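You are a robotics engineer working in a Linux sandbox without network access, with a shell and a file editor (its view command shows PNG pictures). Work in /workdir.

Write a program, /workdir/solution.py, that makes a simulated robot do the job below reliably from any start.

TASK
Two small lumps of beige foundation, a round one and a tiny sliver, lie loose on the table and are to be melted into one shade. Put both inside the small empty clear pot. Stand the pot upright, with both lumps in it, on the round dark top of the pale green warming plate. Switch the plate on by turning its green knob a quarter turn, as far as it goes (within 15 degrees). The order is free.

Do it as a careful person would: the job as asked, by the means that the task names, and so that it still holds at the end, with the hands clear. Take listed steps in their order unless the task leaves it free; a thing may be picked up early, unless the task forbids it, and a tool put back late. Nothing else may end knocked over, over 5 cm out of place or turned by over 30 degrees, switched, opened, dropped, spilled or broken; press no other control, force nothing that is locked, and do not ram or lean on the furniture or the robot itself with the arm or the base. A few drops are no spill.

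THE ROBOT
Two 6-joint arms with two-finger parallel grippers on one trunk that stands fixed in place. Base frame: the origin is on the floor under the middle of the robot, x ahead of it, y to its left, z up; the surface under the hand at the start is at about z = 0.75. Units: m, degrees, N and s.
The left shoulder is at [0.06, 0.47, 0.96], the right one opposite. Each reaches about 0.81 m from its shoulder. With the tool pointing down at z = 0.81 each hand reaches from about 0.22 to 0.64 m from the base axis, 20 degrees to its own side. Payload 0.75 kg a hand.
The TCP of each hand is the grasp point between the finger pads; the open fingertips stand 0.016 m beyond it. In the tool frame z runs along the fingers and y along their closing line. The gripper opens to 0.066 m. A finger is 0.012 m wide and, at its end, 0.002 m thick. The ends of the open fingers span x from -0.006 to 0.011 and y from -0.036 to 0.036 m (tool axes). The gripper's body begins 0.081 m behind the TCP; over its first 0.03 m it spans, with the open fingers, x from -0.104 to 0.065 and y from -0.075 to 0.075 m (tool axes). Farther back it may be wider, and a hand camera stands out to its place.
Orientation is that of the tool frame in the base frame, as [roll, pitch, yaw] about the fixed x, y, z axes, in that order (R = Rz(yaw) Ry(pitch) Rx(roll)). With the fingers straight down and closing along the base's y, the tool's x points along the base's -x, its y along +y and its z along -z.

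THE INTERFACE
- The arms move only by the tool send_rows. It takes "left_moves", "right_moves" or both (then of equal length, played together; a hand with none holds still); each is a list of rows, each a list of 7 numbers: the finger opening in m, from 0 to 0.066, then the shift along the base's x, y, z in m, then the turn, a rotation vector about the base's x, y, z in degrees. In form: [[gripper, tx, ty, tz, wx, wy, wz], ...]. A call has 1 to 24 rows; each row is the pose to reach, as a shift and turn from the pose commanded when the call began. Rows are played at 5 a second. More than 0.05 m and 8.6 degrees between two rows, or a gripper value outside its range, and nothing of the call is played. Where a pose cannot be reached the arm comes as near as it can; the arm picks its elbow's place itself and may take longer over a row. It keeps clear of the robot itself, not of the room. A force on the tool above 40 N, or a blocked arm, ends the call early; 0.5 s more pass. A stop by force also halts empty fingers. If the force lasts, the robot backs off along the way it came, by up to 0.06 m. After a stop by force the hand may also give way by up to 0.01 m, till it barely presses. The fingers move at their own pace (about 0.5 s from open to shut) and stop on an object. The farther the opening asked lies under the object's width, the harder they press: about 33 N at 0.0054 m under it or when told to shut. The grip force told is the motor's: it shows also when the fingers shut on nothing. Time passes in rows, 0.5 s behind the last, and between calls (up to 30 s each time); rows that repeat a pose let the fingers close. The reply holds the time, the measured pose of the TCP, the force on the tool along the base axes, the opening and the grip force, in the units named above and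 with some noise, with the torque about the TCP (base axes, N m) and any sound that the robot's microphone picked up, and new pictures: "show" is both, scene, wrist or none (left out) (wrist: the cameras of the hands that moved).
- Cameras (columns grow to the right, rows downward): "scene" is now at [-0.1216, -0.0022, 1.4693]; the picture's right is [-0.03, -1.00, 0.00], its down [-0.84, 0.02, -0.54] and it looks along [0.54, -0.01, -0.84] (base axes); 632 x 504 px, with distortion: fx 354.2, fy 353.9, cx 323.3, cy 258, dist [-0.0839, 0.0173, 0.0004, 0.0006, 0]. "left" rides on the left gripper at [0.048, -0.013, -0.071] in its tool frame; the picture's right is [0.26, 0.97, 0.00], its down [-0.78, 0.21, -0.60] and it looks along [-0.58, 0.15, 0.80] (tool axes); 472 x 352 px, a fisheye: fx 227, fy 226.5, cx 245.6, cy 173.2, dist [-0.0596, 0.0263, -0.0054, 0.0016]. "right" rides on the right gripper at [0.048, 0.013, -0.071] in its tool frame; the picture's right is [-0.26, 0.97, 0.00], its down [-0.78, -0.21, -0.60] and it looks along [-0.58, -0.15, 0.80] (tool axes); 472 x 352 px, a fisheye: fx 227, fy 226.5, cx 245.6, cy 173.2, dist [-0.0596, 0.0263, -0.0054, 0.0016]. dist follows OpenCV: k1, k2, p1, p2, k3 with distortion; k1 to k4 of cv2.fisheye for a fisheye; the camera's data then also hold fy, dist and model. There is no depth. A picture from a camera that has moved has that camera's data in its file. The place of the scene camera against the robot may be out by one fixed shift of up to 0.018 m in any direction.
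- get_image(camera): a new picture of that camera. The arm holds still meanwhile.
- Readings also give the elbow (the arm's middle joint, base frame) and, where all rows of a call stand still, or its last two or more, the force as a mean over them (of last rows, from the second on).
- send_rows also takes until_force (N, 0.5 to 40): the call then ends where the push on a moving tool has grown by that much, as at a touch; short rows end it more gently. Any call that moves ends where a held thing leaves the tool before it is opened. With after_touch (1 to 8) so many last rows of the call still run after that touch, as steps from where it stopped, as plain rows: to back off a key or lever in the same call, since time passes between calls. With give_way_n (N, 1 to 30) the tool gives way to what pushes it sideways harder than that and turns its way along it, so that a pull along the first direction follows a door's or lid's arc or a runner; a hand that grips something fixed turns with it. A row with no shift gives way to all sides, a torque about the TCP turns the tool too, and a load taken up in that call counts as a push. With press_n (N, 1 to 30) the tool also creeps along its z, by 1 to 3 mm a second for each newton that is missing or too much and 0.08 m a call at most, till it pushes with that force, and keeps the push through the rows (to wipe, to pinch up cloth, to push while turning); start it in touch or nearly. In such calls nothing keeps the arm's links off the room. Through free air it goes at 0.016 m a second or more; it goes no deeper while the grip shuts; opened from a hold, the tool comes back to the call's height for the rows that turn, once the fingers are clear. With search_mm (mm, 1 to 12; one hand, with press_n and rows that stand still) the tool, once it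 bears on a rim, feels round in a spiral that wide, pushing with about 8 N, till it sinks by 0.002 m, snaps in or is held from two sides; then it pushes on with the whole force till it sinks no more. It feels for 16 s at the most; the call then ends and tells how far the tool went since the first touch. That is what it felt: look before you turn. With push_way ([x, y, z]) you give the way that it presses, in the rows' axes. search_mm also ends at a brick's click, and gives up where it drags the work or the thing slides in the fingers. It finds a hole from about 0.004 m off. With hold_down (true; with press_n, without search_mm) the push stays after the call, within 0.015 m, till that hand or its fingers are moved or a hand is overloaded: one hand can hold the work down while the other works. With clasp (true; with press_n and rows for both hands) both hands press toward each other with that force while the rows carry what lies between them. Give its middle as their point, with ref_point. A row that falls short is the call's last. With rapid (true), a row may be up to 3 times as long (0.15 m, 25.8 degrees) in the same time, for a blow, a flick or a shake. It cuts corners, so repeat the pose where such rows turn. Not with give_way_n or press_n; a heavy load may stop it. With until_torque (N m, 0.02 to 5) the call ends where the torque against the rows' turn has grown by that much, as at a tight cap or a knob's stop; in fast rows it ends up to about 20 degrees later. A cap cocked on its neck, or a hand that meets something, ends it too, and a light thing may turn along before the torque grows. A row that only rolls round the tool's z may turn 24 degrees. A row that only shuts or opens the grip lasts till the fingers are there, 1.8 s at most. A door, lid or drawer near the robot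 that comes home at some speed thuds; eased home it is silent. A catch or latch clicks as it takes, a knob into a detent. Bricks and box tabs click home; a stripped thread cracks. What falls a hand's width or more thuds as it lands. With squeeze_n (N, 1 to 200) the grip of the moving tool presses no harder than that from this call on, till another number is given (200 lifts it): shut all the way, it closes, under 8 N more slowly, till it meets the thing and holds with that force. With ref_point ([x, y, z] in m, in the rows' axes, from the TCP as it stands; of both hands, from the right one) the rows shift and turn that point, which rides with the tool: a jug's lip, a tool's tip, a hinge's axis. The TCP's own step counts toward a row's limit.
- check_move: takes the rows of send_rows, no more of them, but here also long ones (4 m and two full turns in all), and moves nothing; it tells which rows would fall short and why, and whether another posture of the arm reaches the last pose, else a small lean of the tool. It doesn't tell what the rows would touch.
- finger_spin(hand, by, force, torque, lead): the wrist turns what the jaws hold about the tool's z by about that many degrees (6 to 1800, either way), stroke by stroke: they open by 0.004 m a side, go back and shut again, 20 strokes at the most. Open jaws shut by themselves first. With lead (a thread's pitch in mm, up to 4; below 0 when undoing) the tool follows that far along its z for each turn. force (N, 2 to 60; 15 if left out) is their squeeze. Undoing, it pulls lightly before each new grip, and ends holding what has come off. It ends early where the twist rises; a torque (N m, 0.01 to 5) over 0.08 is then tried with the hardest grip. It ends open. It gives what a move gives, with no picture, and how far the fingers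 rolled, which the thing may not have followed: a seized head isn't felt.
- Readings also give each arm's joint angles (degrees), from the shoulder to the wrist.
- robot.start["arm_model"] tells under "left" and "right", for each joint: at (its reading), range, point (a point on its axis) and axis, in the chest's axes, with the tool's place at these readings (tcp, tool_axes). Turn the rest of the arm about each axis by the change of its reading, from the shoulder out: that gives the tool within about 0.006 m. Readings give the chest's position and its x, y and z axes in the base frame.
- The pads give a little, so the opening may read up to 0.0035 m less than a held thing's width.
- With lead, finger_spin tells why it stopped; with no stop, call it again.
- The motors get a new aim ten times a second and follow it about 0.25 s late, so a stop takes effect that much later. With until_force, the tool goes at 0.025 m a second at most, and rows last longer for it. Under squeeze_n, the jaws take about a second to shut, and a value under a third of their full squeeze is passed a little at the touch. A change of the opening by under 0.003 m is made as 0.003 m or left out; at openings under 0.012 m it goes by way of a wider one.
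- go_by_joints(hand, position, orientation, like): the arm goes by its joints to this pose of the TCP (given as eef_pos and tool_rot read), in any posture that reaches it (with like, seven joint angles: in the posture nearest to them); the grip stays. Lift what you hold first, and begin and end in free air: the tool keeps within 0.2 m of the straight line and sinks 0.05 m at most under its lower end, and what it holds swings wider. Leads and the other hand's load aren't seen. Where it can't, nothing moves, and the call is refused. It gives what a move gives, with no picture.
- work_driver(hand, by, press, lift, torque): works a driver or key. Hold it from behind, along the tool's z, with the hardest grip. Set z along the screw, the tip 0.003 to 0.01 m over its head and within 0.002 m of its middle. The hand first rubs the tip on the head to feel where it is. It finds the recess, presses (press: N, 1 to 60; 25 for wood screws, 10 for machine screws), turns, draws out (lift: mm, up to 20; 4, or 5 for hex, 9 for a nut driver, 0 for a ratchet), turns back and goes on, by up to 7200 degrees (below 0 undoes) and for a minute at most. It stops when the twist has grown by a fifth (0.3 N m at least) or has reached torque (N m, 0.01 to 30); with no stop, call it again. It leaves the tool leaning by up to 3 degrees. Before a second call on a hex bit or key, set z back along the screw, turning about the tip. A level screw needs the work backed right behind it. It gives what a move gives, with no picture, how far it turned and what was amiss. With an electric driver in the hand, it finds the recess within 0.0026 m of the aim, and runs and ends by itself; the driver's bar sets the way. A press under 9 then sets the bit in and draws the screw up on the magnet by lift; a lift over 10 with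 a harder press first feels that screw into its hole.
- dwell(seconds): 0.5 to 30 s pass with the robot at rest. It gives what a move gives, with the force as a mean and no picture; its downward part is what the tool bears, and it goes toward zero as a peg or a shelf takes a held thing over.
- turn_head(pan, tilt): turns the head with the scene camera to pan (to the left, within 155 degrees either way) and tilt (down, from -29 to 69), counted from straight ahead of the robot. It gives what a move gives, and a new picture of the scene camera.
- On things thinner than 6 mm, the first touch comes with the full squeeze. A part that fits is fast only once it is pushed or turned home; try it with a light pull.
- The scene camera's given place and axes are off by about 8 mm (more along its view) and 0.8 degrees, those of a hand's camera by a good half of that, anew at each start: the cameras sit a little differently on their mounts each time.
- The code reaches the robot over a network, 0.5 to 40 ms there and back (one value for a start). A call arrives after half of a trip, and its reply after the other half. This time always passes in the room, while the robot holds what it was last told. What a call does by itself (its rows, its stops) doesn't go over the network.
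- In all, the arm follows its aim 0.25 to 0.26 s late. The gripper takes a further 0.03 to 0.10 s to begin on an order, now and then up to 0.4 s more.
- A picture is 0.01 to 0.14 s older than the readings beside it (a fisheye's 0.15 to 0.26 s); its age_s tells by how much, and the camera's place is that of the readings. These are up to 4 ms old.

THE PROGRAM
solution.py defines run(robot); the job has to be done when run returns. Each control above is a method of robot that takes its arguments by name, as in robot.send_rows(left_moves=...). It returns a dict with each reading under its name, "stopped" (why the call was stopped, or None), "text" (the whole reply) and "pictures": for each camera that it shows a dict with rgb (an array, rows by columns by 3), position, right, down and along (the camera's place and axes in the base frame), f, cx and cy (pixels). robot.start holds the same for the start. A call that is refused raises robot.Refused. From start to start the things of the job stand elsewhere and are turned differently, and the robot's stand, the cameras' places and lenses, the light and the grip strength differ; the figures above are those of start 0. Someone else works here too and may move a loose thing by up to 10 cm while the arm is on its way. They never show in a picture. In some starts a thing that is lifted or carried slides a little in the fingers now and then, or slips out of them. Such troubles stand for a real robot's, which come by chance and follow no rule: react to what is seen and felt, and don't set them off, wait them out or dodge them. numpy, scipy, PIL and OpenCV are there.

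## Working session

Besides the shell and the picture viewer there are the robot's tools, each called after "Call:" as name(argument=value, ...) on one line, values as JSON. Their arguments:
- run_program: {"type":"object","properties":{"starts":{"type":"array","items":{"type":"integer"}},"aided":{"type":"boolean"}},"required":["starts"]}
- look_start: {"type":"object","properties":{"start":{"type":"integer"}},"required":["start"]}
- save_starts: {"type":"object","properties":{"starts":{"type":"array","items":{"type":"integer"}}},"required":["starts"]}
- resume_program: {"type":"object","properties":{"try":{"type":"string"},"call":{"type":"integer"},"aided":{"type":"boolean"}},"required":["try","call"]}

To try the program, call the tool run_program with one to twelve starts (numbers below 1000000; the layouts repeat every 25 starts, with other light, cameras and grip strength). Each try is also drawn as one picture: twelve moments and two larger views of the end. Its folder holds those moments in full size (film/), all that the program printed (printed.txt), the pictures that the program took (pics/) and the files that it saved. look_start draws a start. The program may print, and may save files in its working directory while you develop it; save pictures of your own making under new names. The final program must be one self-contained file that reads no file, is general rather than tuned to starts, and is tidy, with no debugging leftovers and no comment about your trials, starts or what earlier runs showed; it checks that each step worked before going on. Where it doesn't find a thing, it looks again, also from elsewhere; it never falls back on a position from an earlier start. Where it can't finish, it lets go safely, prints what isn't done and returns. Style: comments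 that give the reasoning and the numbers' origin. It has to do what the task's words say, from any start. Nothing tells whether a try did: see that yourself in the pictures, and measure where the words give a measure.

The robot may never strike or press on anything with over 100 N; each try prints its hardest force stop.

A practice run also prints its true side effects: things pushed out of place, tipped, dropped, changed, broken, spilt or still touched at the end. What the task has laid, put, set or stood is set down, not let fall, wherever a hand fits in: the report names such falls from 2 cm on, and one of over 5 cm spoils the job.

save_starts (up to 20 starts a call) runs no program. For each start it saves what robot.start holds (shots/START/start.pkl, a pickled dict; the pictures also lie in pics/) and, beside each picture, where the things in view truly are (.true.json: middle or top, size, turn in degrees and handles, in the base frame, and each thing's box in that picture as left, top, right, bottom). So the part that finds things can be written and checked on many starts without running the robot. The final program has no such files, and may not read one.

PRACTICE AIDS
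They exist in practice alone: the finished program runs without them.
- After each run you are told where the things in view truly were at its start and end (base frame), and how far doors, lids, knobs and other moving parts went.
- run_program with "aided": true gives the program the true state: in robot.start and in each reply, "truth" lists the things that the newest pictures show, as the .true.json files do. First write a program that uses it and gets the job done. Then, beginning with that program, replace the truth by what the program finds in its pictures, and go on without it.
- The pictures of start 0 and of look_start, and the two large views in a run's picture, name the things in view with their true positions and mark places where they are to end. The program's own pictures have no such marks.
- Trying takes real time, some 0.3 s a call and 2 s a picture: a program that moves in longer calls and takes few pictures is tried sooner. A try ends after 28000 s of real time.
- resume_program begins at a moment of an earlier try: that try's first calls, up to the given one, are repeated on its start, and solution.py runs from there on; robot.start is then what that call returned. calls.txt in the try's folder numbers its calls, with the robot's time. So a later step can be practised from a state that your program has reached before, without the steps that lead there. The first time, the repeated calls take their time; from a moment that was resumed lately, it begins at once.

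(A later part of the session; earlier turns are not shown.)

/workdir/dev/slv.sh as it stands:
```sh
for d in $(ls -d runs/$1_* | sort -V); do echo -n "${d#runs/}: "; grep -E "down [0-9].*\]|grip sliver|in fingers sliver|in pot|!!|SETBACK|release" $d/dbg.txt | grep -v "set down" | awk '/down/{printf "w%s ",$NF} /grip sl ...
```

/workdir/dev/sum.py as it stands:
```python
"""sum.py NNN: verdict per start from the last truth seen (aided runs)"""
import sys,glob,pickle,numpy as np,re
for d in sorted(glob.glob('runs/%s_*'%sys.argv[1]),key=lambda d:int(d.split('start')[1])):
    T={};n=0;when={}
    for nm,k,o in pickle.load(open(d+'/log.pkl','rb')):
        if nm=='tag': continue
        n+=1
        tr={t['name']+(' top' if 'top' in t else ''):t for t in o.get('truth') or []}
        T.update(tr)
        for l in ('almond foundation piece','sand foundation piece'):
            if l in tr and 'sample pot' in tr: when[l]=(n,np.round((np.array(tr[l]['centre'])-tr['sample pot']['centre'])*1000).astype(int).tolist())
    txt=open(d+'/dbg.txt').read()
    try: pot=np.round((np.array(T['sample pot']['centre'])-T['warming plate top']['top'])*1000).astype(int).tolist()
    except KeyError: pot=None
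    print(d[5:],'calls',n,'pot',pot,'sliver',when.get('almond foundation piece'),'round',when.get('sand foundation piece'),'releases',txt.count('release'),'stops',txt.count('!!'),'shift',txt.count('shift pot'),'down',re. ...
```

Call:
run_program(starts=[48,52,53,54,55,56,57,58,59,60,61,62], aided=true)

```text
start 48: the program ran to its end; ended at 607 s after 624 calls; force stops 0; side effects: none; picture: runs/041_start48/film.png
truly, at the start (base frame, m): almond foundation piece middle [0.319, 0.15, 0.753]; sample pot middle [0.337, 0.122, 0.758], turned 38.0 degrees; sand foundation piece middle [0.339, 0.07, 0.756]; warming plate top [0.818, 0.279, 0.774], turned -113.0 degrees; warming plate knob middle [0.747, 0.275, 0.779], turned to 0.0 degrees (shut 0.0, open 90.0); foundation brush middle [0.485, 0.253, 0.757], turned 88.0 degrees; small lip brush middle [0.515, 0.241, 0.754], turned 93.0 degrees; metal tamper middle [0.575, 0.17, 0.775], turned -90.0 degrees; green cosmetic spatula middle [0.539, -0.017, 0.756], turned 6.0 degrees
truly, at the end (base frame, m): almond foundation piece middle [0.379, 0.121, 0.755]; sample pot middle [0.37, 0.125, 0.758], turned 42.0 degrees; sand foundation piece middle [0.366, 0.125, 0.758]; warming plate top [0.79, 0.283, 0.774], turned -117.0 degrees; warming plate knob middle [0.718, 0.283, 0.779], turned to 90.0 degrees (shut 0.0, open 90.0); foundation brush middle [0.485, 0.253, 0.757], turned 88.0 degrees; small lip brush middle [0.515, 0.241, 0.754], turned 93.0 degrees; metal tamper middle [0.575, 0.17, 0.775], turned -90.0 degrees; green cosmetic spatula middle [0.539, -0.017, 0.756], turned 6.0 degrees; palette lid middle [0.69, -0.05, 0.762], turned to -0.0 degrees (shut 0.0, open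 175.0); black makeup palette middle [0.69, -0.05, 0.756], turned -89.0 degrees; sand cream pan middle [0.712, -0.023, 0.756], turned -90.0 degrees; cocoa cream pan middle [0.741, -0.021, 0.756], turned -90.0 degrees; white work board middle [0.62, -0.195, 0.751], turned -88.0 degrees; amber cream pan middle [0.742, -0.05, 0.756], turned -90.0 degrees; sand foundation stick middle [0.663, -0.177, 0.784], turned 90.0 degrees
truly, parts that move: warming plate knob turns from 0 (shut) to 90 (open) degrees: 0 at the start, 0 to 90 on the way, 90 at the end; palette lid turns from 0 (shut) to 175 (open) degrees: -0 at the start, -0 to -0 on the way, -0 at the end; sand stick twist base turns from 0 (shut) to 900 (open) degrees: -0 at the start, -0 to -0 on the way, -0 at the end; sand foundation slides from 0 (shut) to 15 (open) mm: -0 at the start, -0 to -0 on the way, -0 at the end; top organiser drawer slides from 0 (shut) to 90 (open) mm: 0 at the start, 0 to 0 on the way, 0 at the end; middle organiser drawer slides from 0 (shut) to 90 (open) mm: 0 at the start, 0 to 0 on the way, 0 at the end; bottom organiser drawer slides from 0 (shut) to 90 (open) mm: 0 at the start, 0 to 0 on the way, 0 at the end
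Setback: there is no room to move the pot to
Setback: there is no room to move the pot to
Setback: there is no room to move the pot to
Setback: there is no room to move the pot to
Setback: there is no room to move the pot to
Setback: there is no room to move the pot to
Setback: there is no room to move the pot to
Setback: there is no room to move the pot to
Setback: there is no room to move the pot to
Setback: there is no room to move the pot to
Setback: there is no room to move the pot to
Setback: there is no room to move the pot to
Not done: the pot is not on the plate

start 52: the program ran to its end; ended at 522 s after 545 calls; force stops 0; side effects: none; picture: runs/041_start52/film.png
truly, at the start (base frame, m): almond foundation piece middle [0.269, 0.05, 0.753]; sample pot middle [0.318, 0.127, 0.758], turned 134.0 degrees; sand foundation piece middle [0.288, -0.03, 0.756]; warming plate top [0.769, 0.179, 0.774], turned -170.0 degrees; warming plate knob middle [0.726, 0.236, 0.779], turned to 0.0 degrees (shut 0.0, open 90.0); green cosmetic spatula middle [0.489, -0.117, 0.756], turned 6.0 degrees; metal tamper middle [0.525, 0.07, 0.775], turned -90.0 degrees; foundation brush middle [0.435, 0.153, 0.757], turned 88.0 degrees; small lip brush middle [0.466, 0.14, 0.754], turned 93.0 degrees; palette lid middle [0.64, -0.15, 0.762], turned to -0.0 degrees (shut 0.0, open 175.0); black makeup palette middle [0.64, -0.15, 0.756], turned -89.0 degrees; sand cream pan middle [0.662, -0.123, 0.756], turned -90.0 degrees; sand foundation stick middle [0.613, -0.278, 0.784], turned 90.0 degrees; white work board middle [0.57, -0.295, 0.751], turned -88.0 degrees; cocoa cream pan middle [0.691, -0.121, 0.756], turned -90.0 degrees; amber cream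 pan middle [0.692, -0.15, 0.756], turned -90.0 degrees
truly, at the end (base frame, m): almond foundation piece middle [0.327, 0.13, 0.758]; sample pot middle [0.318, 0.127, 0.758], turned 134.0 degrees; sand foundation piece middle [0.317, 0.125, 0.758]; warming plate top [0.759, 0.186, 0.774], turned -177.0 degrees; warming plate knob middle [0.723, 0.248, 0.779], turned to 90.0 degrees (shut 0.0, open 90.0); foundation brush middle [0.435, 0.153, 0.757], turned 88.0 degrees; small lip brush middle [0.466, 0.14, 0.754], turned 93.0 degrees; metal tamper middle [0.525, 0.07, 0.775], turned -90.0 degrees; green cosmetic spatula middle [0.489, -0.117, 0.756], turned 6.0 degrees; amber foundation stick middle [0.622, -0.429, 0.784], turned 90.0 degrees; chestnut foundation stick middle [0.626, -0.465, 0.784], turned 90.0 degrees; toffee foundation stick middle [0.617, -0.394, 0.784], turned 90.0 degrees; palette lid middle [0.64, -0.15, 0.762], turned to -0.0 degrees (shut 0.0, open 175.0); cocoa foundation stick middle [0.63, -0.506, 0.784], turned 90.0 degrees; sand cream pan middle [0.662, -0.123, 0.756], turned -90.0 degrees; black makeup palette middle [0.64, -0.15, 0.756], turned -89.0 degrees
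truly, parts that move: warming plate knob turns from 0 (shut) to 90 (open) degrees: 0 at the start, 0 to 90 on the way, 90 at the end; palette lid turns from 0 (shut) to 175 (open) degrees: -0 at the start, -0 to -0 on the way, -0 at the end; sand stick twist base turns from 0 (shut) to 900 (open) degrees: -0 at the start, -0 to -0 on the way, -0 at the end; sand foundation slides from 0 (shut) to 15 (open) mm: -0 at the start, -0 to -0 on the way, -0 at the end; amber foundation slides from 0 (shut) to 15 (open) mm: -0 at the start, -0 to -0 on the way, -0 at the end; top organiser drawer slides from 0 (shut) to 90 (open) mm: 0 at the start, 0 to 0 on the way, 0 at the end; middle organiser drawer slides from 0 (shut) to 90 (open) mm: 0 at the start, 0 to 0 on the way, 0 at the end; bottom organiser drawer slides from 0 (shut) to 90 (open) mm: 0 at the start, 0 to 0 on the way, 0 at the end
Setback: there is no room to move the pot to
Setback: there is no room to move the pot to
Setback: there is no room to move the pot to
Setback: there is no room to move the pot to
Setback: there is no room to move the pot to
Setback: there is no room to move the pot to
Setback: there is no room to move the pot to
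Setback: there is no room to move the pot to
Setback: there is no room to move the pot to
Setback: there is no room to move the pot to
Setback: there is no room to move the pot to
Setback: there is no room to move the pot to
Not done: the pot is not on the plate

start 53: the program ran to its end; ended at 683 s after 640 calls; force stops 0; side effects: none; picture: runs/041_start53/film.png
truly, at the start (base frame, m): sample pot middle [0.263, 0.076, 0.758], turned -145.0 degrees; sand foundation piece middle [0.339, 0.02, 0.756]; warming plate top [0.819, 0.229, 0.774], turned -179.0 degrees; warming plate knob middle [0.785, 0.292, 0.779], turned to 0.0 degrees (shut 0.0, open 90.0); foundation brush middle [0.485, 0.203, 0.757], turned 88.0 degrees; small lip brush middle [0.516, 0.19, 0.754], turned 93.0 degrees; metal tamper middle [0.575, 0.12, 0.775], turned -90.0 degrees; green cosmetic spatula middle [0.539, -0.067, 0.756], turned 6.0 degrees
truly, at the end (base frame, m): almond foundation piece middle [0.355, 0.082, 0.754]; sample pot middle [0.358, 0.081, 0.758], turned -136.0 degrees; sand foundation piece middle [0.363, 0.082, 0.76]; warming plate top [0.781, 0.243, 0.774], turned -172.0 degrees; warming plate knob middle [0.741, 0.303, 0.779], turned to 90.0 degrees (shut 0.0, open 90.0); foundation brush middle [0.485, 0.203, 0.757], turned 88.0 degrees; small lip brush middle [0.516, 0.19, 0.754], turned 93.0 degrees; metal tamper middle [0.575, 0.12, 0.775], turned -90.0 degrees; green cosmetic spatula middle [0.539, -0.067, 0.756], turned 6.0 degrees; palette lid middle [0.69, -0.1, 0.762], turned to -0.0 degrees (shut 0.0, open 175.0); black makeup palette middle [0.69, -0.1, 0.756], turned -89.0 degrees; sand cream pan middle [0.712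, -0.073, 0.756], turned -90.0 degrees; cocoa cream pan middle [0.741, -0.071, 0.756], turned -90.0 degrees; white work board middle [0.62, -0.245, 0.751], turned -88.0 degrees; amber cream pan middle [0.742, -0.1, 0.756], turned -90.0 degrees; sand foundation stick middle [0.663, -0.228, 0.784], turned 90.0 degrees
truly, parts that move: warming plate knob turns from 0 (shut) to 90 (open) degrees: 0 at the start, 0 to 90 on the way, 90 at the end; palette lid turns from 0 (shut) to 175 (open) degrees: -0 at the start, -0 to -0 on the way, -0 at the end; sand stick twist base turns from 0 (shut) to 900 (open) degrees: -0 at the start, -0 to -0 on the way, -0 at the end; top organiser drawer slides from 0 (shut) to 90 (open) mm: 0 at the start, 0 to 0 on the way, 0 at the end; middle organiser drawer slides from 0 (shut) to 90 (open) mm: 0 at the start, 0 to 0 on the way, 0 at the end; bottom organiser drawer slides from 0 (shut) to 90 (open) mm: 0 at the start, 0 to 0 on the way, 0 at the end; sand foundation slides from 0 (shut) to 15 (open) mm: -0 at the start, -0 to -0 on the way, -0 at the end
Setback: a lump is not to be seen in the pot
Setback: there is no room to move the pot to
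Setback: there is no room to move the pot to
Setback: there is no room to move the pot to
Setback: there is no room to move the pot to
Setback: there is no room to move the pot to
Setback: there is no room to move the pot to
Setback: there is no room to move the pot to
Setback: there is no room to move the pot to
Setback: there is no room to move the pot to
Setback: there is no room to move the pot to
Setback: there is no room to move the pot to
Not done: the pot is not on the plate

start 54: the program ran to its end; ended at 305 s after 200 calls; force stops 0; side effects: none; picture: runs/041_start54/film.png
truly, at the start (base frame, m): almond foundation piece middle [0.297, -0.084, 0.753]; sample pot middle [0.432, -0.062, 0.758], turned 28.0 degrees; sand foundation piece middle [0.254, -0.154, 0.756]; warming plate top [0.662, -0.199, 0.774], turned -108.0 degrees; warming plate knob middle [0.591, -0.21, 0.779], turned to 0.0 degrees (shut 0.0, open 90.0); metal tamper middle [0.491, -0.251, 0.775], turned -135.0 degrees; green cosmetic spatula middle [0.334, -0.358, 0.756], turned -39.0 degrees; small lip brush middle [0.499, -0.159, 0.754], turned 48.0 degrees; foundation brush middle [0.486, -0.129, 0.757], turned 43.0 degrees; palette lid middle [0.417, -0.488, 0.762], turned to -0.0 degrees (shut 0.0, open 175.0); sand cream pan middle [0.452, -0.484, 0.756], turned -135.0 degrees; black makeup palette middle [0.417, -0.488, 0.756], turned -134.0 degrees; cocoa cream pan middle [0.473, -0.503, 0.756], turned -135.0 degrees; amber cream pan middle [0.454, -0.525, 0.756], turned -135.0 degrees; warming plate middle [0.649, -0.195, 0.762], turned -108.0 degrees; sand foundation middle [0.308, -0.559, 0.797], slid to -0.0 (shut 0.0, open 0.015)
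truly, at the end (base frame, m): sample pot middle [0.657, -0.203, 0.783], turned 4.0 degrees; sand foundation piece middle [0.657, -0.199, 0.783]; warming plate top [0.661, -0.198, 0.774], turned -110.0 degrees; warming plate knob middle [0.59, -0.207, 0.779], turned to 90.0 degrees (shut 0.0, open 90.0); sand foundation middle [0.308, -0.559, 0.797], slid to -0.0 (shut 0.0, open 0.015); almond foundation middle [0.28, -0.591, 0.797], slid to -0.0 (shut 0.0, open 0.015); sand foundation stick middle [0.308, -0.559, 0.784], turned 45.0 degrees; honey foundation middle [0.255, -0.622, 0.797], slid to -0.0 (shut 0.0, open 0.015); almond foundation stick middle [0.28, -0.591, 0.784], turned 45.0 degrees; sand stick cap middle [0.35, -0.6, 0.781], turned 45.0 degrees; white work board middle [0.265, -0.541, 0.751], turned -133.0 degrees; honey foundation stick middle [0.255, -0.622, 0.784], turned 45.0 degrees; toffee foundation middle [0.229, -0.644, 0.797], slid to -0.0 (shut 0.0, open 0.015); almond stick cap middle [0.321, -0.632, 0.781], turned 45.0 degrees; palette lid middle [0.417, -0.488, 0.762], turned to -0.0 degrees (shut 0.0, open 175.0); green cosmetic spatula middle [0.334, -0.358, 0.756], turned -39.0 degrees
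truly, parts that move: warming plate knob turns from 0 (shut) to 90 (open) degrees: 0 at the start, 0 to 90 on the way, 90 at the end; palette lid turns from 0 (shut) to 175 (open) degrees: -0 at the start, -0 to -0 on the way, -0 at the end; sand foundation slides from 0 (shut) to 15 (open) mm: -0 at the start, -0 to -0 on the way, -0 at the end; almond foundation slides from 0 (shut) to 15 (open) mm: -0 at the start, -0 to -0 on the way, -0 at the end; honey foundation slides from 0 (shut) to 15 (open) mm: -0 at the start, -0 to -0 on the way, -0 at the end; toffee foundation slides from 0 (shut) to 15 (open) mm: -0 at the start, -0 to -0 on the way, -0 at the end; sand stick twist base turns from 0 (shut) to 900 (open) degrees: -0 at the start, -0 to -0 on the way, -0 at the end; top organiser drawer slides from 0 (shut) to 90 (open) mm: 0 at the start, 0 to 0 on the way, 0 at the end

start 55: the program ran to its end; ended at 444 s after 308 calls; force stops 0; side effects: none; picture: runs/041_start55/film.png
truly, at the start (base frame, m): sample pot middle [0.286, -0.013, 0.758], turned -78.0 degrees; sand foundation piece middle [0.289, 0.02, 0.756]; warming plate top [0.768, 0.229, 0.774], turned -87.0 degrees; warming plate knob middle [0.706, 0.194, 0.779], turned to 0.0 degrees (shut 0.0, open 90.0); foundation brush middle [0.435, 0.203, 0.757], turned 88.0 degrees; small lip brush middle [0.465, 0.191, 0.754], turned 93.0 degrees; metal tamper middle [0.525, 0.12, 0.775], turned -90.0 degrees; green cosmetic spatula middle [0.489, -0.067, 0.756], turned 6.0 degrees
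truly, at the end (base frame, m): sample pot middle [0.757, 0.23, 0.783], turned -28.0 degrees; sand foundation piece middle [0.753, 0.228, 0.784]; warming plate top [0.758, 0.226, 0.774], turned -89.0 degrees; warming plate knob middle [0.695, 0.193, 0.779], turned to 90.0 degrees (shut 0.0, open 90.0); foundation brush middle [0.435, 0.203, 0.757], turned 88.0 degrees; cocoa foundation stick middle [0.63, -0.456, 0.784], turned 90.0 degrees; chestnut foundation stick middle [0.627, -0.415, 0.784], turned 90.0 degrees; amber foundation stick middle [0.623, -0.379, 0.784], turned 90.0 degrees; small lip brush middle [0.465, 0.191, 0.754], turned 93.0 degrees
truly, parts that move: warming plate knob turns from 0 (shut) to 90 (open) degrees: 0 at the start, 0 to 90 on the way, 90 at the end; cocoa foundation slides from 0 (shut) to 15 (open) mm: -0 at the start, -0 to -0 on the way, -0 at the end; palette lid turns from 0 (shut) to 175 (open) degrees: -0 at the start, -0 to -0 on the way, -0 at the end; sand stick twist base turns from 0 (shut) to 900 (open) degrees: -0 at the start, -0 to -0 on the way, -0 at the end; sand foundation slides from 0 (shut) to 15 (open) mm: -0 at the start, -0 to -0 on the way, -0 at the end; top organiser drawer slides from 0 (shut) to 90 (open) mm: 0 at the start, 0 to 0 on the way, 0 at the end; middle organiser drawer slides from 0 (shut) to 90 (open) mm: 0 at the start, 0 to 0 on the way, 0 at the end; bottom organiser drawer slides from 0 (shut) to 90 (open) mm: 0 at the start, 0 to 0 on the way, 0 at the end

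start 56: the program ran to its end; ended at 331 s after 218 calls; force stops 0; side effects: none; picture: runs/041_start56/film.png
truly, at the start (base frame, m): almond foundation piece middle [0.269, 0.1, 0.753]; sample pot middle [0.362, -0.021, 0.758], turned 158.0 degrees; sand foundation piece middle [0.289, 0.02, 0.756]; warming plate top [0.67, 0.16, 0.774], turned -58.0 degrees; warming plate knob middle [0.633, 0.099, 0.779], turned to 0.0 degrees (shut 0.0, open 90.0); foundation brush middle [0.435, 0.203, 0.757], turned 88.0 degrees; small lip brush middle [0.466, 0.19, 0.754], turned 93.0 degrees; metal tamper middle [0.525, 0.12, 0.775], turned -90.0 degrees; green cosmetic spatula middle [0.489, -0.067, 0.756], turned 6.0 degrees; warming plate middle [0.659, 0.153, 0.762], turned -58.0 degrees; white work board middle [0.57, -0.245, 0.751], turned -88.0 degrees; sand foundation stick middle [0.613, -0.228, 0.784], turned 90.0 degrees; palette lid middle [0.64, -0.1, 0.762], turned to -0.0 degrees (shut 0.0, open 175.0); black makeup palette middle [0.64, -0.1, 0.756], turned -89.0 degrees; almond foundation stick middle [0.616, -0.27, 0.784], turned 90.0 degrees; sand cream pan middle [0.662, -0.073, 0.756], turned -90.0 degrees
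truly, at the end (base frame, m): almond foundation piece middle [0.671, 0.165, 0.779]; sample pot middle [0.67, 0.157, 0.783], turned -169.0 degrees; sand foundation piece middle [0.669, 0.152, 0.783]; warming plate top [0.673, 0.155, 0.774], turned -66.0 degrees; warming plate knob middle [0.628, 0.1, 0.779], turned to 90.0 degrees (shut 0.0, open 90.0); foundation brush middle [0.435, 0.203, 0.757], turned 88.0 degrees; small lip brush middle [0.466, 0.19, 0.754], turned 93.0 degrees; cocoa foundation stick middle [0.63, -0.456, 0.784], turned 90.0 degrees; chestnut foundation stick middle [0.626, -0.415, 0.784], turned 90.0 degrees; amber foundation stick middle [0.623, -0.379, 0.784], turned 90.0 degrees; toffee foundation stick middle [0.617, -0.344, 0.784], turned 90.0 degrees
truly, parts that move: warming plate knob turns from 0 (shut) to 90 (open) degrees: 0 at the start, 0 to 90 on the way, 90 at the end; palette lid turns from 0 (shut) to 175 (open) degrees: -0 at the start, -0 to -0 on the way, -0 at the end; sand foundation slides from 0 (shut) to 15 (open) mm: -0 at the start, -0 to -0 on the way, -0 at the end; top organiser drawer slides from 0 (shut) to 90 (open) mm: 0 at the start, 0 to 0 on the way, 0 at the end; middle organiser drawer slides from 0 (shut) to 90 (open) mm: 0 at the start, 0 to 0 on the way, 0 at the end; bottom organiser drawer slides from 0 (shut) to 90 (open) mm: 0 at the start, 0 to 0 on the way, 0 at the end; sand stick twist base turns from 0 (shut) to 900 (open) degrees: -0 at the start, -0 to -0 on the way, -0 at the end

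start 57: the program ran to its end; ended at 400 s after 283 calls; force stops 0; side effects: none; picture: runs/041_start57/film.png
truly, at the start (base frame, m): almond foundation piece middle [0.319, 0.1, 0.753]; sample pot middle [0.417, 0.127, 0.758], turned -101.0 degrees; sand foundation piece middle [0.339, 0.02, 0.756]; warming plate top [0.819, 0.229, 0.774], turned -170.0 degrees; warming plate knob middle [0.776, 0.286, 0.779], turned to 0.0 degrees (shut 0.0, open 90.0); green cosmetic spatula middle [0.539, -0.067, 0.756], turned 6.0 degrees; foundation brush middle [0.485, 0.203, 0.757], turned 88.0 degrees; small lip brush middle [0.516, 0.19, 0.754], turned 93.0 degrees; metal tamper middle [0.575, 0.12, 0.775], turned -90.0 degrees; white work board middle [0.62, -0.245, 0.751], turned -88.0 degrees; palette lid middle [0.69, -0.1, 0.762], turned to -0.0 degrees (shut 0.0, open 175.0); sand foundation stick middle [0.663, -0.228, 0.784], turned 90.0 degrees; brush cup middle [0.8, 0.38, 0.795], turned -90.0 degrees; black makeup palette middle [0.69, -0.1, 0.756], turned -89.0 degrees; sand cream pan middle [0.712, -0.073, 0.756], turned -90.0 degrees
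truly, at the end (base frame, m): sample pot middle [0.772, 0.248, 0.783], turned -81.0 degrees; sand foundation piece middle [0.772, 0.243, 0.783]; warming plate top [0.784, 0.243, 0.774], turned -167.0 degrees; warming plate knob middle [0.738, 0.298, 0.779], turned to 90.0 degrees (shut 0.0, open 90.0); foundation brush middle [0.485, 0.203, 0.757], turned 88.0 degrees
truly, parts that move: warming plate knob turns from 0 (shut) to 90 (open) degrees: 0 at the start, 0 to 90 on the way, 90 at the end; palette lid turns from 0 (shut) to 175 (open) degrees: -0 at the start, -0 to -0 on the way, -0 at the end; sand foundation slides from 0 (shut) to 15 (open) mm: -0 at the start, -0 to -0 on the way, -0 at the end; top organiser drawer slides from 0 (shut) to 90 (open) mm: 0 at the start, 0 to 0 on the way, 0 at the end; middle organiser drawer slides from 0 (shut) to 90 (open) mm: 0 at the start, 0 to 0 on the way, 0 at the end; bottom organiser drawer slides from 0 (shut) to 90 (open) mm: 0 at the start, 0 to 0 on the way, 0 at the end

start 58: the program ran to its end; ended at 503 s after 345 calls; force stops 0; side effects: none; picture: runs/041_start58/film.png
truly, at the start (base frame, m): almond foundation piece middle [0.319, 0.05, 0.753]; sample pot middle [0.277, -0.033, 0.758], turned 175.0 degrees; sand foundation piece middle [0.338, -0.03, 0.756]; warming plate top [0.659, 0.195, 0.774], turned -61.0 degrees; warming plate knob middle [0.618, 0.137, 0.779], turned to 0.0 degrees (shut 0.0, open 90.0); green cosmetic spatula middle [0.539, -0.117, 0.756], turned 6.0 degrees; foundation brush middle [0.485, 0.153, 0.757], turned 88.0 degrees; small lip brush middle [0.516, 0.14, 0.754], turned 93.0 degrees; metal tamper middle [0.575, 0.07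, 0.775], turned -90.0 degrees; warming plate middle [0.647, 0.189, 0.762], turned -61.0 degrees; white work board middle [0.62, -0.295, 0.751], turned -88.0 degrees; palette lid middle [0.69, -0.15, 0.762], turned to -0.0 degrees (shut 0.0, open 175.0); black makeup palette middle [0.69, -0.15, 0.756], turned -89.0 degrees; sand foundation stick middle [0.663, -0.278, 0.784], turned 90.0 degrees; sand cream pan middle [0.712, -0.123, 0.756], turned -90.0 degrees; almond foundation stick middle [0.666, -0.32, 0.784], turned 90.0 degrees
truly, at the end (base frame, m): sample pot middle [0.656, 0.191, 0.783], turned -142.0 degrees; sand foundation piece middle [0.653, 0.191, 0.783]; warming plate top [0.659, 0.192, 0.774], turned -63.0 degrees; warming plate knob middle [0.616, 0.134, 0.779], turned to 90.0 degrees (shut 0.0, open 90.0)
truly, parts that move: warming plate knob turns from 0 (shut) to 90 (open) degrees: 0 at the start, 0 to 90 on the way, 90 at the end; palette lid turns from 0 (shut) to 175 (open) degrees: -0 at the start, -0 to -0 on the way, -0 at the end; sand foundation slides from 0 (shut) to 15 (open) mm: -0 at the start, -0 to -0 on the way, -0 at the end; top organiser drawer slides from 0 (shut) to 90 (open) mm: 0 at the start, 0 to 0 on the way, 0 at the end; middle organiser drawer slides from 0 (shut) to 90 (open) mm: 0 at the start, 0 to 0 on the way, 0 at the end; sand stick twist base turns from 0 (shut) to 900 (open) degrees: -0 at the start, -0 to -0 on the way, -0 at the end; bottom organiser drawer slides from 0 (shut) to 90 (open) mm: 0 at the start, 0 to 0 on the way, 0 at the end
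Setback: the sliver did not come up

start 59: the program ran to its end; ended at 498 s after 528 calls; force stops 0; side effects: none; picture: runs/041_start59/film.png
truly, at the start (base frame, m): almond foundation piece middle [0.269, 0.1, 0.753]; sample pot middle [0.431, 0.026, 0.758], turned 107.0 degrees; sand foundation piece middle [0.289, 0.02, 0.756]; warming plate top [0.769, 0.229, 0.774], turned -173.0 degrees; warming plate knob middle [0.729, 0.289, 0.779], turned to 0.0 degrees (shut 0.0, open 90.0); foundation brush middle [0.435, 0.203, 0.757], turned 88.0 degrees; green cosmetic spatula middle [0.489, -0.067, 0.756], turned 6.0 degrees; small lip brush middle [0.465, 0.191, 0.754], turned 93.0 degrees; metal tamper middle [0.525, 0.12, 0.775], turned -90.0 degrees; white work board middle [0.57, -0.245, 0.751], turned -88.0 degrees; sand foundation stick middle [0.613, -0.227, 0.784], turned 90.0 degrees; palette lid middle [0.64, -0.1, 0.762], turned to -0.0 degrees (shut 0.0, open 175.0); black makeup palette middle [0.64, -0.1, 0.756], turned -89.0 degrees; almond foundation stick middle [0.616, -0.27, 0.784], turned 90.0 degrees; sand cream pan middle [0.662, -0.073, 0.756], turned -90.0 degrees; honey foundation middle [0.62, -0.309, 0.797], slid to -0.0 (shut 0.0, open 0.015)
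truly, at the end (base frame, m): sample pot middle [0.431, 0.025, 0.758], turned 106.0 degrees; sand foundation piece middle [0.434, 0.022, 0.759]; warming plate top [0.768, 0.226, 0.774], turned -173.0 degrees; warming plate knob middle [0.728, 0.285, 0.779], turned to 90.0 degrees (shut 0.0, open 90.0); green cosmetic spatula middle [0.489, -0.067, 0.756], turned 6.0 degrees; metal tamper middle [0.525, 0.12, 0.775], turned -90.0 degrees; small lip brush middle [0.465, 0.191, 0.754], turned 93.0 degrees; foundation brush middle [0.435, 0.203, 0.757], turned 88.0 degrees; palette lid middle [0.64, -0.1, 0.762], turned to -0.0 degrees (shut 0.0, open 175.0); black makeup palette middle [0.64, -0.1, 0.756], turned -89.0 degrees; amber cream pan middle [0.692, -0.1, 0.756], turned -90.0 degrees; sand foundation middle [0.613, -0.227, 0.797], slid to -0.0 (shut 0.0, open 0.015); honey cream pan middle [0.691, -0.128, 0.756], turned -90.0 degrees; sand foundation stick middle [0.613, -0.227, 0.784], turned 90.0 degrees; white work board middle [0.57, -0.245, 0.751], turned -88.0 degrees; almond foundation middle [0.616, -0.27, 0.797], slid to -0.0 (shut 0.0, open 0.015)
truly, parts that move: warming plate knob turns from 0 (shut) to 90 (open) degrees: 0 at the start, 0 to 90 on the way, 90 at the end; palette lid turns from 0 (shut) to 175 (open) degrees: -0 at the start, -0 to -0 on the way, -0 at the end; honey foundation slides from 0 (shut) to 15 (open) mm: -0 at the start, -0 to -0 on the way, -0 at the end; cocoa foundation slides from 0 (shut) to 15 (open) mm: -0 at the start, -0 to -0 on the way, -0 at the end; chestnut foundation slides from 0 (shut) to 15 (open) mm: -0 at the start, -0 to -0 on the way, -0 at the end; amber foundation slides from 0 (shut) to 15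 (open) mm: -0 at the start, -0 to -0 on the way, -0 at the end; toffee foundation slides from 0 (shut) to 15 (open) mm: -0 at the start, -0 to -0 on the way, -0 at the end; sand stick twist base turns from 0 (shut) to 900 (open) degrees: -0 at the start, -0 to -0 on the way, -0 at the end
Setback: there is no room to move the pot to
Setback: there is no room to move the pot to
Setback: there is no room to move the pot to
Setback: there is no room to move the pot to
Setback: there is no room to move the pot to
Setback: there is no room to move the pot to
Setback: there is no room to move the pot to
Setback: there is no room to move the pot to
Setback: there is no room to move the pot to
Setback: there is no room to move the pot to
Setback: there is no room to move the pot to
Setback: there is no room to move the pot to
Not done: the pot is not on the plate

start 60: the program ran to its end; ended at 497 s after 557 calls; force stops 0; side effects: none; picture: runs/041_start60/film.png
truly, at the start (base frame, m): almond foundation piece middle [0.269, 0.05, 0.753]; sample pot middle [0.451, -0.031, 0.758], turned 126.0 degrees; sand foundation piece middle [0.289, -0.03, 0.756]; warming plate top [0.769, 0.179, 0.774], turned -160.0 degrees; warming plate knob middle [0.717, 0.228, 0.779], turned to 0.0 degrees (shut 0.0, open 90.0); foundation brush middle [0.435, 0.153, 0.757], turned 88.0 degrees; small lip brush middle [0.465, 0.141, 0.754], turned 93.0 degrees; metal tamper middle [0.525, 0.07, 0.775], turned -90.0 degrees; green cosmetic spatula middle [0.489, -0.117, 0.756], turned 6.0 degrees
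truly, at the end (base frame, m): sample pot middle [0.451, -0.031, 0.758], turned 127.0 degrees; sand foundation piece middle [0.448, -0.035, 0.759]; warming plate top [0.747, 0.185, 0.774], turned -158.0 degrees; warming plate knob middle [0.694, 0.232, 0.779], turned to 89.9 degrees (shut 0.0, open 90.0); green cosmetic spatula middle [0.489, -0.117, 0.756], turned 6.0 degrees; metal tamper middle [0.525, 0.07, 0.775], turned -90.0 degrees; small lip brush middle [0.465, 0.141, 0.754], turned 93.0 degrees; foundation brush middle [0.435, 0.153, 0.757], turned 88.0 degrees; palette lid middle [0.64, -0.15, 0.762], turned to -0.0 degrees (shut 0.0, open 175.0); black makeup palette middle [0.64, -0.15, 0.756], turned -89.0 degrees; sand cream pan middle [0.662, -0.123, 0.756], turned -90.0 degrees; cocoa cream pan middle [0.691, -0.121, 0.756], turned -90.0 degrees; amber cream pan middle [0.692, -0.15, 0.756], turned -90.0 degrees; honey cream pan middle [0.691, -0.178, 0.756], turned -90.0 degrees; sand foundation stick middle [0.613, -0.277, 0.784], turned 90.0 degrees; white work board middle [0.57, -0.295, 0.751], turned -88.0 degrees
truly, parts that move: warming plate knob turns from 0 (shut) to 90 (open) degrees: 0 at the start, 0 to 89.9 on the way, 89.9 at the end; palette lid turns from 0 (shut) to 175 (open) degrees: -0 at the start, -0 to -0 on the way, -0 at the end; sand stick twist base turns from 0 (shut) to 900 (open) degrees: -0 at the start, -0 to -0 on the way, -0 at the end; sand foundation slides from 0 (shut) to 15 (open) mm: -0 at the start, -0 to -0 on the way, -0 at the end; top organiser drawer slides from 0 (shut) to 90 (open) mm: 0 at the start, 0 to 0 on the way, 0 at the end; middle organiser drawer slides from 0 (shut) to 90 (open) mm: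 0 at the start, 0 to 0 on the way, 0 at the end; bottom organiser drawer slides from 0 (shut) to 90 (open) mm: 0 at the start, 0 to 0 on the way, 0 at the end
Setback: there is no room to move the pot to
Setback: there is no room to move the pot to
Setback: there is no room to move the pot to
Setback: there is no room to move the pot to
Setback: there is no room to move the pot to
Setback: there is no room to move the pot to
Setback: there is no room to move the pot to
Setback: there is no room to move the pot to
Setback: there is no room to move the pot to
Setback: there is no room to move the pot to
Setback: there is no room to move the pot to
Setback: there is no room to move the pot to
Not done: the pot is not on the plate

start 61: the program ran to its end; ended at 355 s after 254 calls; force stops 0; side effects: none; picture: runs/041_start61/film.png
truly, at the start (base frame, m): almond foundation piece middle [0.269, 0.1, 0.753]; sample pot middle [0.305, 0.172, 0.758], turned -100.0 degrees; sand foundation piece middle [0.289, 0.02, 0.756]; warming plate top [0.681, 0.209, 0.774], turned -123.0 degrees; warming plate knob middle [0.61, 0.216, 0.779], turned to 0.0 degrees (shut 0.0, open 90.0); green cosmetic spatula middle [0.489, -0.067, 0.756], turned 6.0 degrees; metal tamper middle [0.525, 0.12, 0.775], turned -90.0 degrees; foundation brush middle [0.435, 0.203, 0.757], turned 88.0 degrees; small lip brush middle [0.466, 0.19, 0.754], turned 93.0 degrees; palette lid middle [0.64, -0.1, 0.762], turned to -0.0 degrees (shut 0.0, open 175.0); black makeup palette middle [0.64, -0.1, 0.756], turned -89.0 degrees; sand foundation stick middle [0.613, -0.228, 0.784], turned 90.0 degrees; white work board middle [0.57, -0.245, 0.751], turned -88.0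 degrees; sand cream pan middle [0.662, -0.073, 0.756], turned -90.0 degrees; sand stick twist base middle [0.613, -0.228, 0.753], turned to -0.0 degrees (shut 0.0, open 900.0); almond foundation stick middle [0.616, -0.27, 0.784], turned 90.0 degrees
truly, at the end (base frame, m): sample pot middle [0.686, 0.205, 0.783], turned -69.0 degrees; sand foundation piece middle [0.684, 0.2, 0.783]; warming plate top [0.686, 0.204, 0.774], turned -126.0 degrees; warming plate knob middle [0.616, 0.215, 0.779], turned to 90.0 degrees (shut 0.0, open 90.0); foundation brush middle [0.435, 0.203, 0.757], turned 88.0 degrees; chestnut foundation middle [0.626, -0.415, 0.797], slid to -0.0 (shut 0.0, open 0.015); amber foundation middle [0.623, -0.379, 0.797], slid to -0.0 (shut 0.0, open 0.015); toffee foundation middle [0.617, -0.344, 0.797], slid to -0.0 (shut 0.0, open 0.015); small lip brush middle [0.466, 0.19, 0.754], turned 93.0 degrees; chestnut foundation stick middle [0.626, -0.415, 0.784], turned 90.0 degrees; cocoa foundation stick middle [0.63, -0.456, 0.784], turned 90.0 degrees; amber foundation stick middle [0.623, -0.379, 0.784], turned 90.0 degrees; toffee foundation stick middle [0.617, -0.344, 0.784], turned 90.0 degrees
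truly, parts that move: warming plate knob turns from 0 (shut) to 90 (open) degrees: 0 at the start, 0 to 90 on the way, 90 at the end; palette lid turns from 0 (shut) to 175 (open) degrees: -0 at the start, -0 to -0 on the way, -0 at the end; sand stick twist base turns from 0 (shut) to 900 (open) degrees: -0 at the start, -0 to -0 on the way, -0 at the end; sand foundation slides from 0 (shut) to 15 (open) mm: -0 at the start, -0 to -0 on the way, -0 at the end; amber foundation slides from 0 (shut) to 15 (open) mm: -0 at the start, -0 to -0 on the way, -0 at the end; top organiser drawer slides from 0 (shut) to 90 (open) mm: 0 at the start, 0 to 0 on the way, 0 at the end; middle organiser drawer slides from 0 (shut) to 90 (open) mm: 0 at the start, 0 to 0 on the way, 0 at the end; bottom organiser drawer slides from 0 (shut) to 90 (open) mm: 0 at the start, 0 to 0 on the way, 0 at the end

start 62: the program ran to its end; ended at 306 s after 217 calls; force stops 0; side effects: none; picture: runs/041_start62/film.png
truly, at the start (base frame, m): almond foundation piece middle [0.269, 0.1, 0.753]; sample pot middle [0.426, 0.019, 0.758], turned 76.0 degrees; sand foundation piece middle [0.289, 0.02, 0.756]; warming plate top [0.649, 0.225, 0.774], turned -103.0 degrees; warming plate knob middle [0.579, 0.208, 0.779], turned to 0.0 degrees (shut 0.0, open 90.0); green cosmetic spatula middle [0.489, -0.067, 0.756], turned 6.0 degrees; foundation brush middle [0.435, 0.203, 0.757], turned 88.0 degrees; metal tamper middle [0.525, 0.12, 0.775], turned -90.0 degrees; white work board middle [0.57, -0.245, 0.751], turned -88.0 degrees; small lip brush middle [0.466, 0.19, 0.754], turned 93.0 degrees; sand foundation stick middle [0.613, -0.228, 0.784],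 turned 90.0 degrees; palette lid middle [0.64, -0.1, 0.762], turned to -0.0 degrees (shut 0.0, open 175.0); black makeup palette middle [0.64, -0.1, 0.756], turned -89.0 degrees; almond foundation stick middle [0.616, -0.27, 0.784], turned 90.0 degrees; sand cream pan middle [0.662, -0.073, 0.756], turned -90.0 degrees; honey foundation stick middle [0.62, -0.31, 0.784], turned 90.0 degrees
truly, at the end (base frame, m): sample pot middle [0.648, 0.215, 0.783], turned 107.0 degrees; sand foundation piece middle [0.649, 0.21, 0.783]; warming plate top [0.651, 0.216, 0.774], turned -106.0 degrees; warming plate knob middle [0.581, 0.203, 0.779], turned to 90.0 degrees (shut 0.0, open 90.0); foundation brush middle [0.435, 0.203, 0.757], turned 88.0 degrees; small lip brush middle [0.466, 0.19, 0.754], turned 93.0 degrees; cocoa foundation stick middle [0.63, -0.456, 0.784], turned 90.0 degrees; chestnut foundation stick middle [0.626, -0.415, 0.784], turned 90.0 degrees; amber foundation stick middle [0.623, -0.379, 0.784], turned 90.0 degrees
truly, parts that move: warming plate knob turns from 0 (shut) to 90 (open) degrees: 0 at the start, 0 to 90 on the way, 90 at the end; palette lid turns from 0 (shut) to 175 (open) degrees: -0 at the start, -0 to -0 on the way, -0 at the end; sand foundation slides from 0 (shut) to 15 (open) mm: -0 at the start, -0 to -0 on the way, -0 at the end; top organiser drawer slides from 0 (shut) to 90 (open) mm: 0 at the start, 0 to 0 on the way, 0 at the end; middle organiser drawer slides from 0 (shut) to 90 (open) mm: 0 at the start, 0 to 0 on the way, 0 at the end; bottom organiser drawer slides from 0 (shut) to 90 (open) mm: 0 at the start, 0 to 0 on the way, 0 at the end
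```

```bash
cd /workdir && python3 dev/sum.py 041 | cut -c1-300; sh dev/slv.sh 041 | cut -c1-200
```

```text
041_start48 calls 625 pot [-420, -158, -16] sliver (625, [9, -4, -3]) round (625, [-4, 0, 0]) releases 4 stops 0 shift 1 down ['0.5'] [('[270]', 'there is no room to move the pot to'), ('[302]', 'there is no room to move the pot to'), ('[334]', 'there is no room to move the pot to'), ('[366]', 'ther
041_start52 calls 546 pot [-441, -59, -16] sliver (546, [9, 3, 0]) round (546, [-1, -2, 0]) releases 2 stops 0 shift 0 down [] [('[191]', 'there is no room to move the pot to'), ('[223]', 'there is no room to move the pot to'), ('[255]', 'there is no room to move the pot to'), ('[287]', 'there is no
041_start53 calls 641 pot [-423, -162, -16] sliver (641, [-3, 1, -4]) round (641, [5, 1, 2]) releases 4 stops 0 shift 1 down ['2.7'] [('[142]', 'a lump is not to be seen in the pot'), ('[318]', 'there is no room to move the pot to'), ('[350]', 'there is no room to move the pot to'), ('[382]', 'there
041_start54 calls 201 pot [-4, -5, 9] sliver (178, [7, -5, -3]) round (201, [0, 4, 0]) releases 2 stops 0 shift 0 down ['0.4'] []
041_start55 calls 309 pot [-1, 4, 9] sliver (268, [7, 1, -2]) round (309, [-4, -2, 1]) releases 3 stops 0 shift 2 down ['3.7', '1.6', '3.5'] []
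041_start56 calls 219 pot [-3, 2, 9] sliver (219, [1, 8, -4]) round (219, [-1, -5, 0]) releases 2 stops 0 shift 0 down ['2.0'] []
041_start57 calls 284 pot [-12, 5, 9] sliver (243, [6, 7, -3]) round (284, [0, -5, 0]) releases 2 stops 0 shift 1 down ['0.6', '4.8'] []
041_start58 calls 346 pot [-3, -1, 9] sliver (346, [4, -9, -2]) round (346, [-3, 0, 0]) releases 4 stops 0 shift 1 down ['0.3', '3.2'] [('[106]', 'the sliver did not come up')]
041_start59 calls 529 pot [-337, -201, -16] sliver (529, [-8, -3, -1]) round (529, [3, -3, 1]) releases 3 stops 0 shift 0 down [] [('[185]', 'there is no room to move the pot to'), ('[216]', 'there is no room to move the pot to'), ('[247]', 'there is no room to move the pot to'), ('[278]', 'there is
041_start60 calls 558 pot [-296, -216, -16] sliver (534, [7, -7, -2]) round (558, [-3, -4, 1]) releases 3 stops 0 shift 0 down [] [('[203]', 'there is no room to move the pot to'), ('[235]', 'there is no room to move the pot to'), ('[267]', 'there is no room to move the pot to'), ('[299]', 'there is
041_start61 calls 255 pot [0, 1, 9] sliver (255, [4, 8, 1]) round (255, [-2, -5, 0]) releases 2 stops 0 shift 1 down ['1.2', '1.2'] []
041_start62 calls 218 pot [-3, -1, 9] sliver (218, [10, 1, 2]) round (218, [1, -5, 0]) releases 3 stops 0 shift 0 down ['-0.8'] []
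041_start48: POT0 w11.2 G6.4/0.1N f24.25@6.4,z49 R6.4 f33.25@12.6,z48 R3.1 f32.5@12.0,z47 R2.5 f0.0@12.6,z5 POT74.5 w16.0 R14.3 POT292.5 SETBACK POT290.25 SETBACK POT288.0 SETBACK POT290.0 SETBACK POT
041_start52: POT0 w11.0 G6.6/0.5N f33.75@6.6,z46 R6.6 f0.0@12.6,z9 POT58.25 w16.3 R14.5 POT258.5 SETBACK POT260.75 SETBACK POT259.75 SETBACK POT258.25 SETBACK POT259.25 SETBACK POT261.75 SETBACK POT26
041_start53: POT0 w11.0 G6.8/0.1N f0.0@6.8,z3 R6.8 f0.0@12.9,z3 POT0 SETBACK POT0 w8.5 G6.1/0.1N f18.25@4.8,z48 R4.8 f21.75@12.6,z47 R3.4 f0.0@12.6,z4 POT103.75 w16.2 R14.6 POT310.0 SETBACK POT310.75 
041_start54: POT0 w11.7 G6.4/0.2N f35.5@6.4,z47 R6.4 f0.0@12.4,z10 POT58.75 w17.0 R13.2 POT289.25 
041_start55: POT0 w11.0 G6.8/0.1N f36.0@6.8,z48 R6.8 f40.25@13.0,z47 R2.3 f0.0@12.4,z6 POT117.5 w16.6 R12.8 POT295.5 
041_start56: POT0 w11.2 G6.5/0.5N f30.0@6.5,z48 R6.5 f0.0@12.5,z5 POT55.5 w16.4 R14.7 POT272.5 
041_start57: POT0 w11.1 G6.3/0.0N f30.25@6.3,z48 R6.3 f0.0@12.3,z5 POT38.25 w16.0 R15.0 POT260.0 
041_start58: POT0 w11.4 G7.6/0.0N f0.0@7.6,z4 SETBACK POT0 w7.0 G3.4/0.8N f20.5@3.3,z47 R3.3 f29.75@12.3,z47 R2.7 f18.5@12.8,z50 R2.2 f0.0@12.2,z6 POT72.25 w16.8 R14.9 POT276.5 
041_start59: POT0 w11.1 G6.6/0.0N f33.75@6.6,z48 R6.6 f45.75@12.5,z44 R2.3 f0.0@12.2,z7 POT39.75 w16.2 R14.5 POT288.5 SETBACK POT283.25 SETBACK POT283.75 SETBACK POT282.0 SETBACK POT281.0 SETBACK POT2
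041_start60: POT0 w10.9 G6.7/0.0N f30.75@6.7,z48 R6.7 f32.25@12.6,z48 R2.2 f0.0@12.2,z7 POT72.0 w16.3 R13.0 POT242.5 SETBACK POT241.25 SETBACK POT240.75 SETBACK POT242.5 SETBACK POT243.25 SETBACK POT2
041_start61: POT0 w10.6 G6.9/0.2N f25.25@6.9,z48 R6.9 f0.0@12.9,z9 POT44.5 w16.0 R14.2 POT238.25 
041_start62: POT0 w11.2 G6.9/0.8N f33.5@6.9,z47 R6.9 f45.5@12.9,z47 R2.3 f0.0@12.2,z10 POT66.0 w16.2 R14.0 POT273.0 
```

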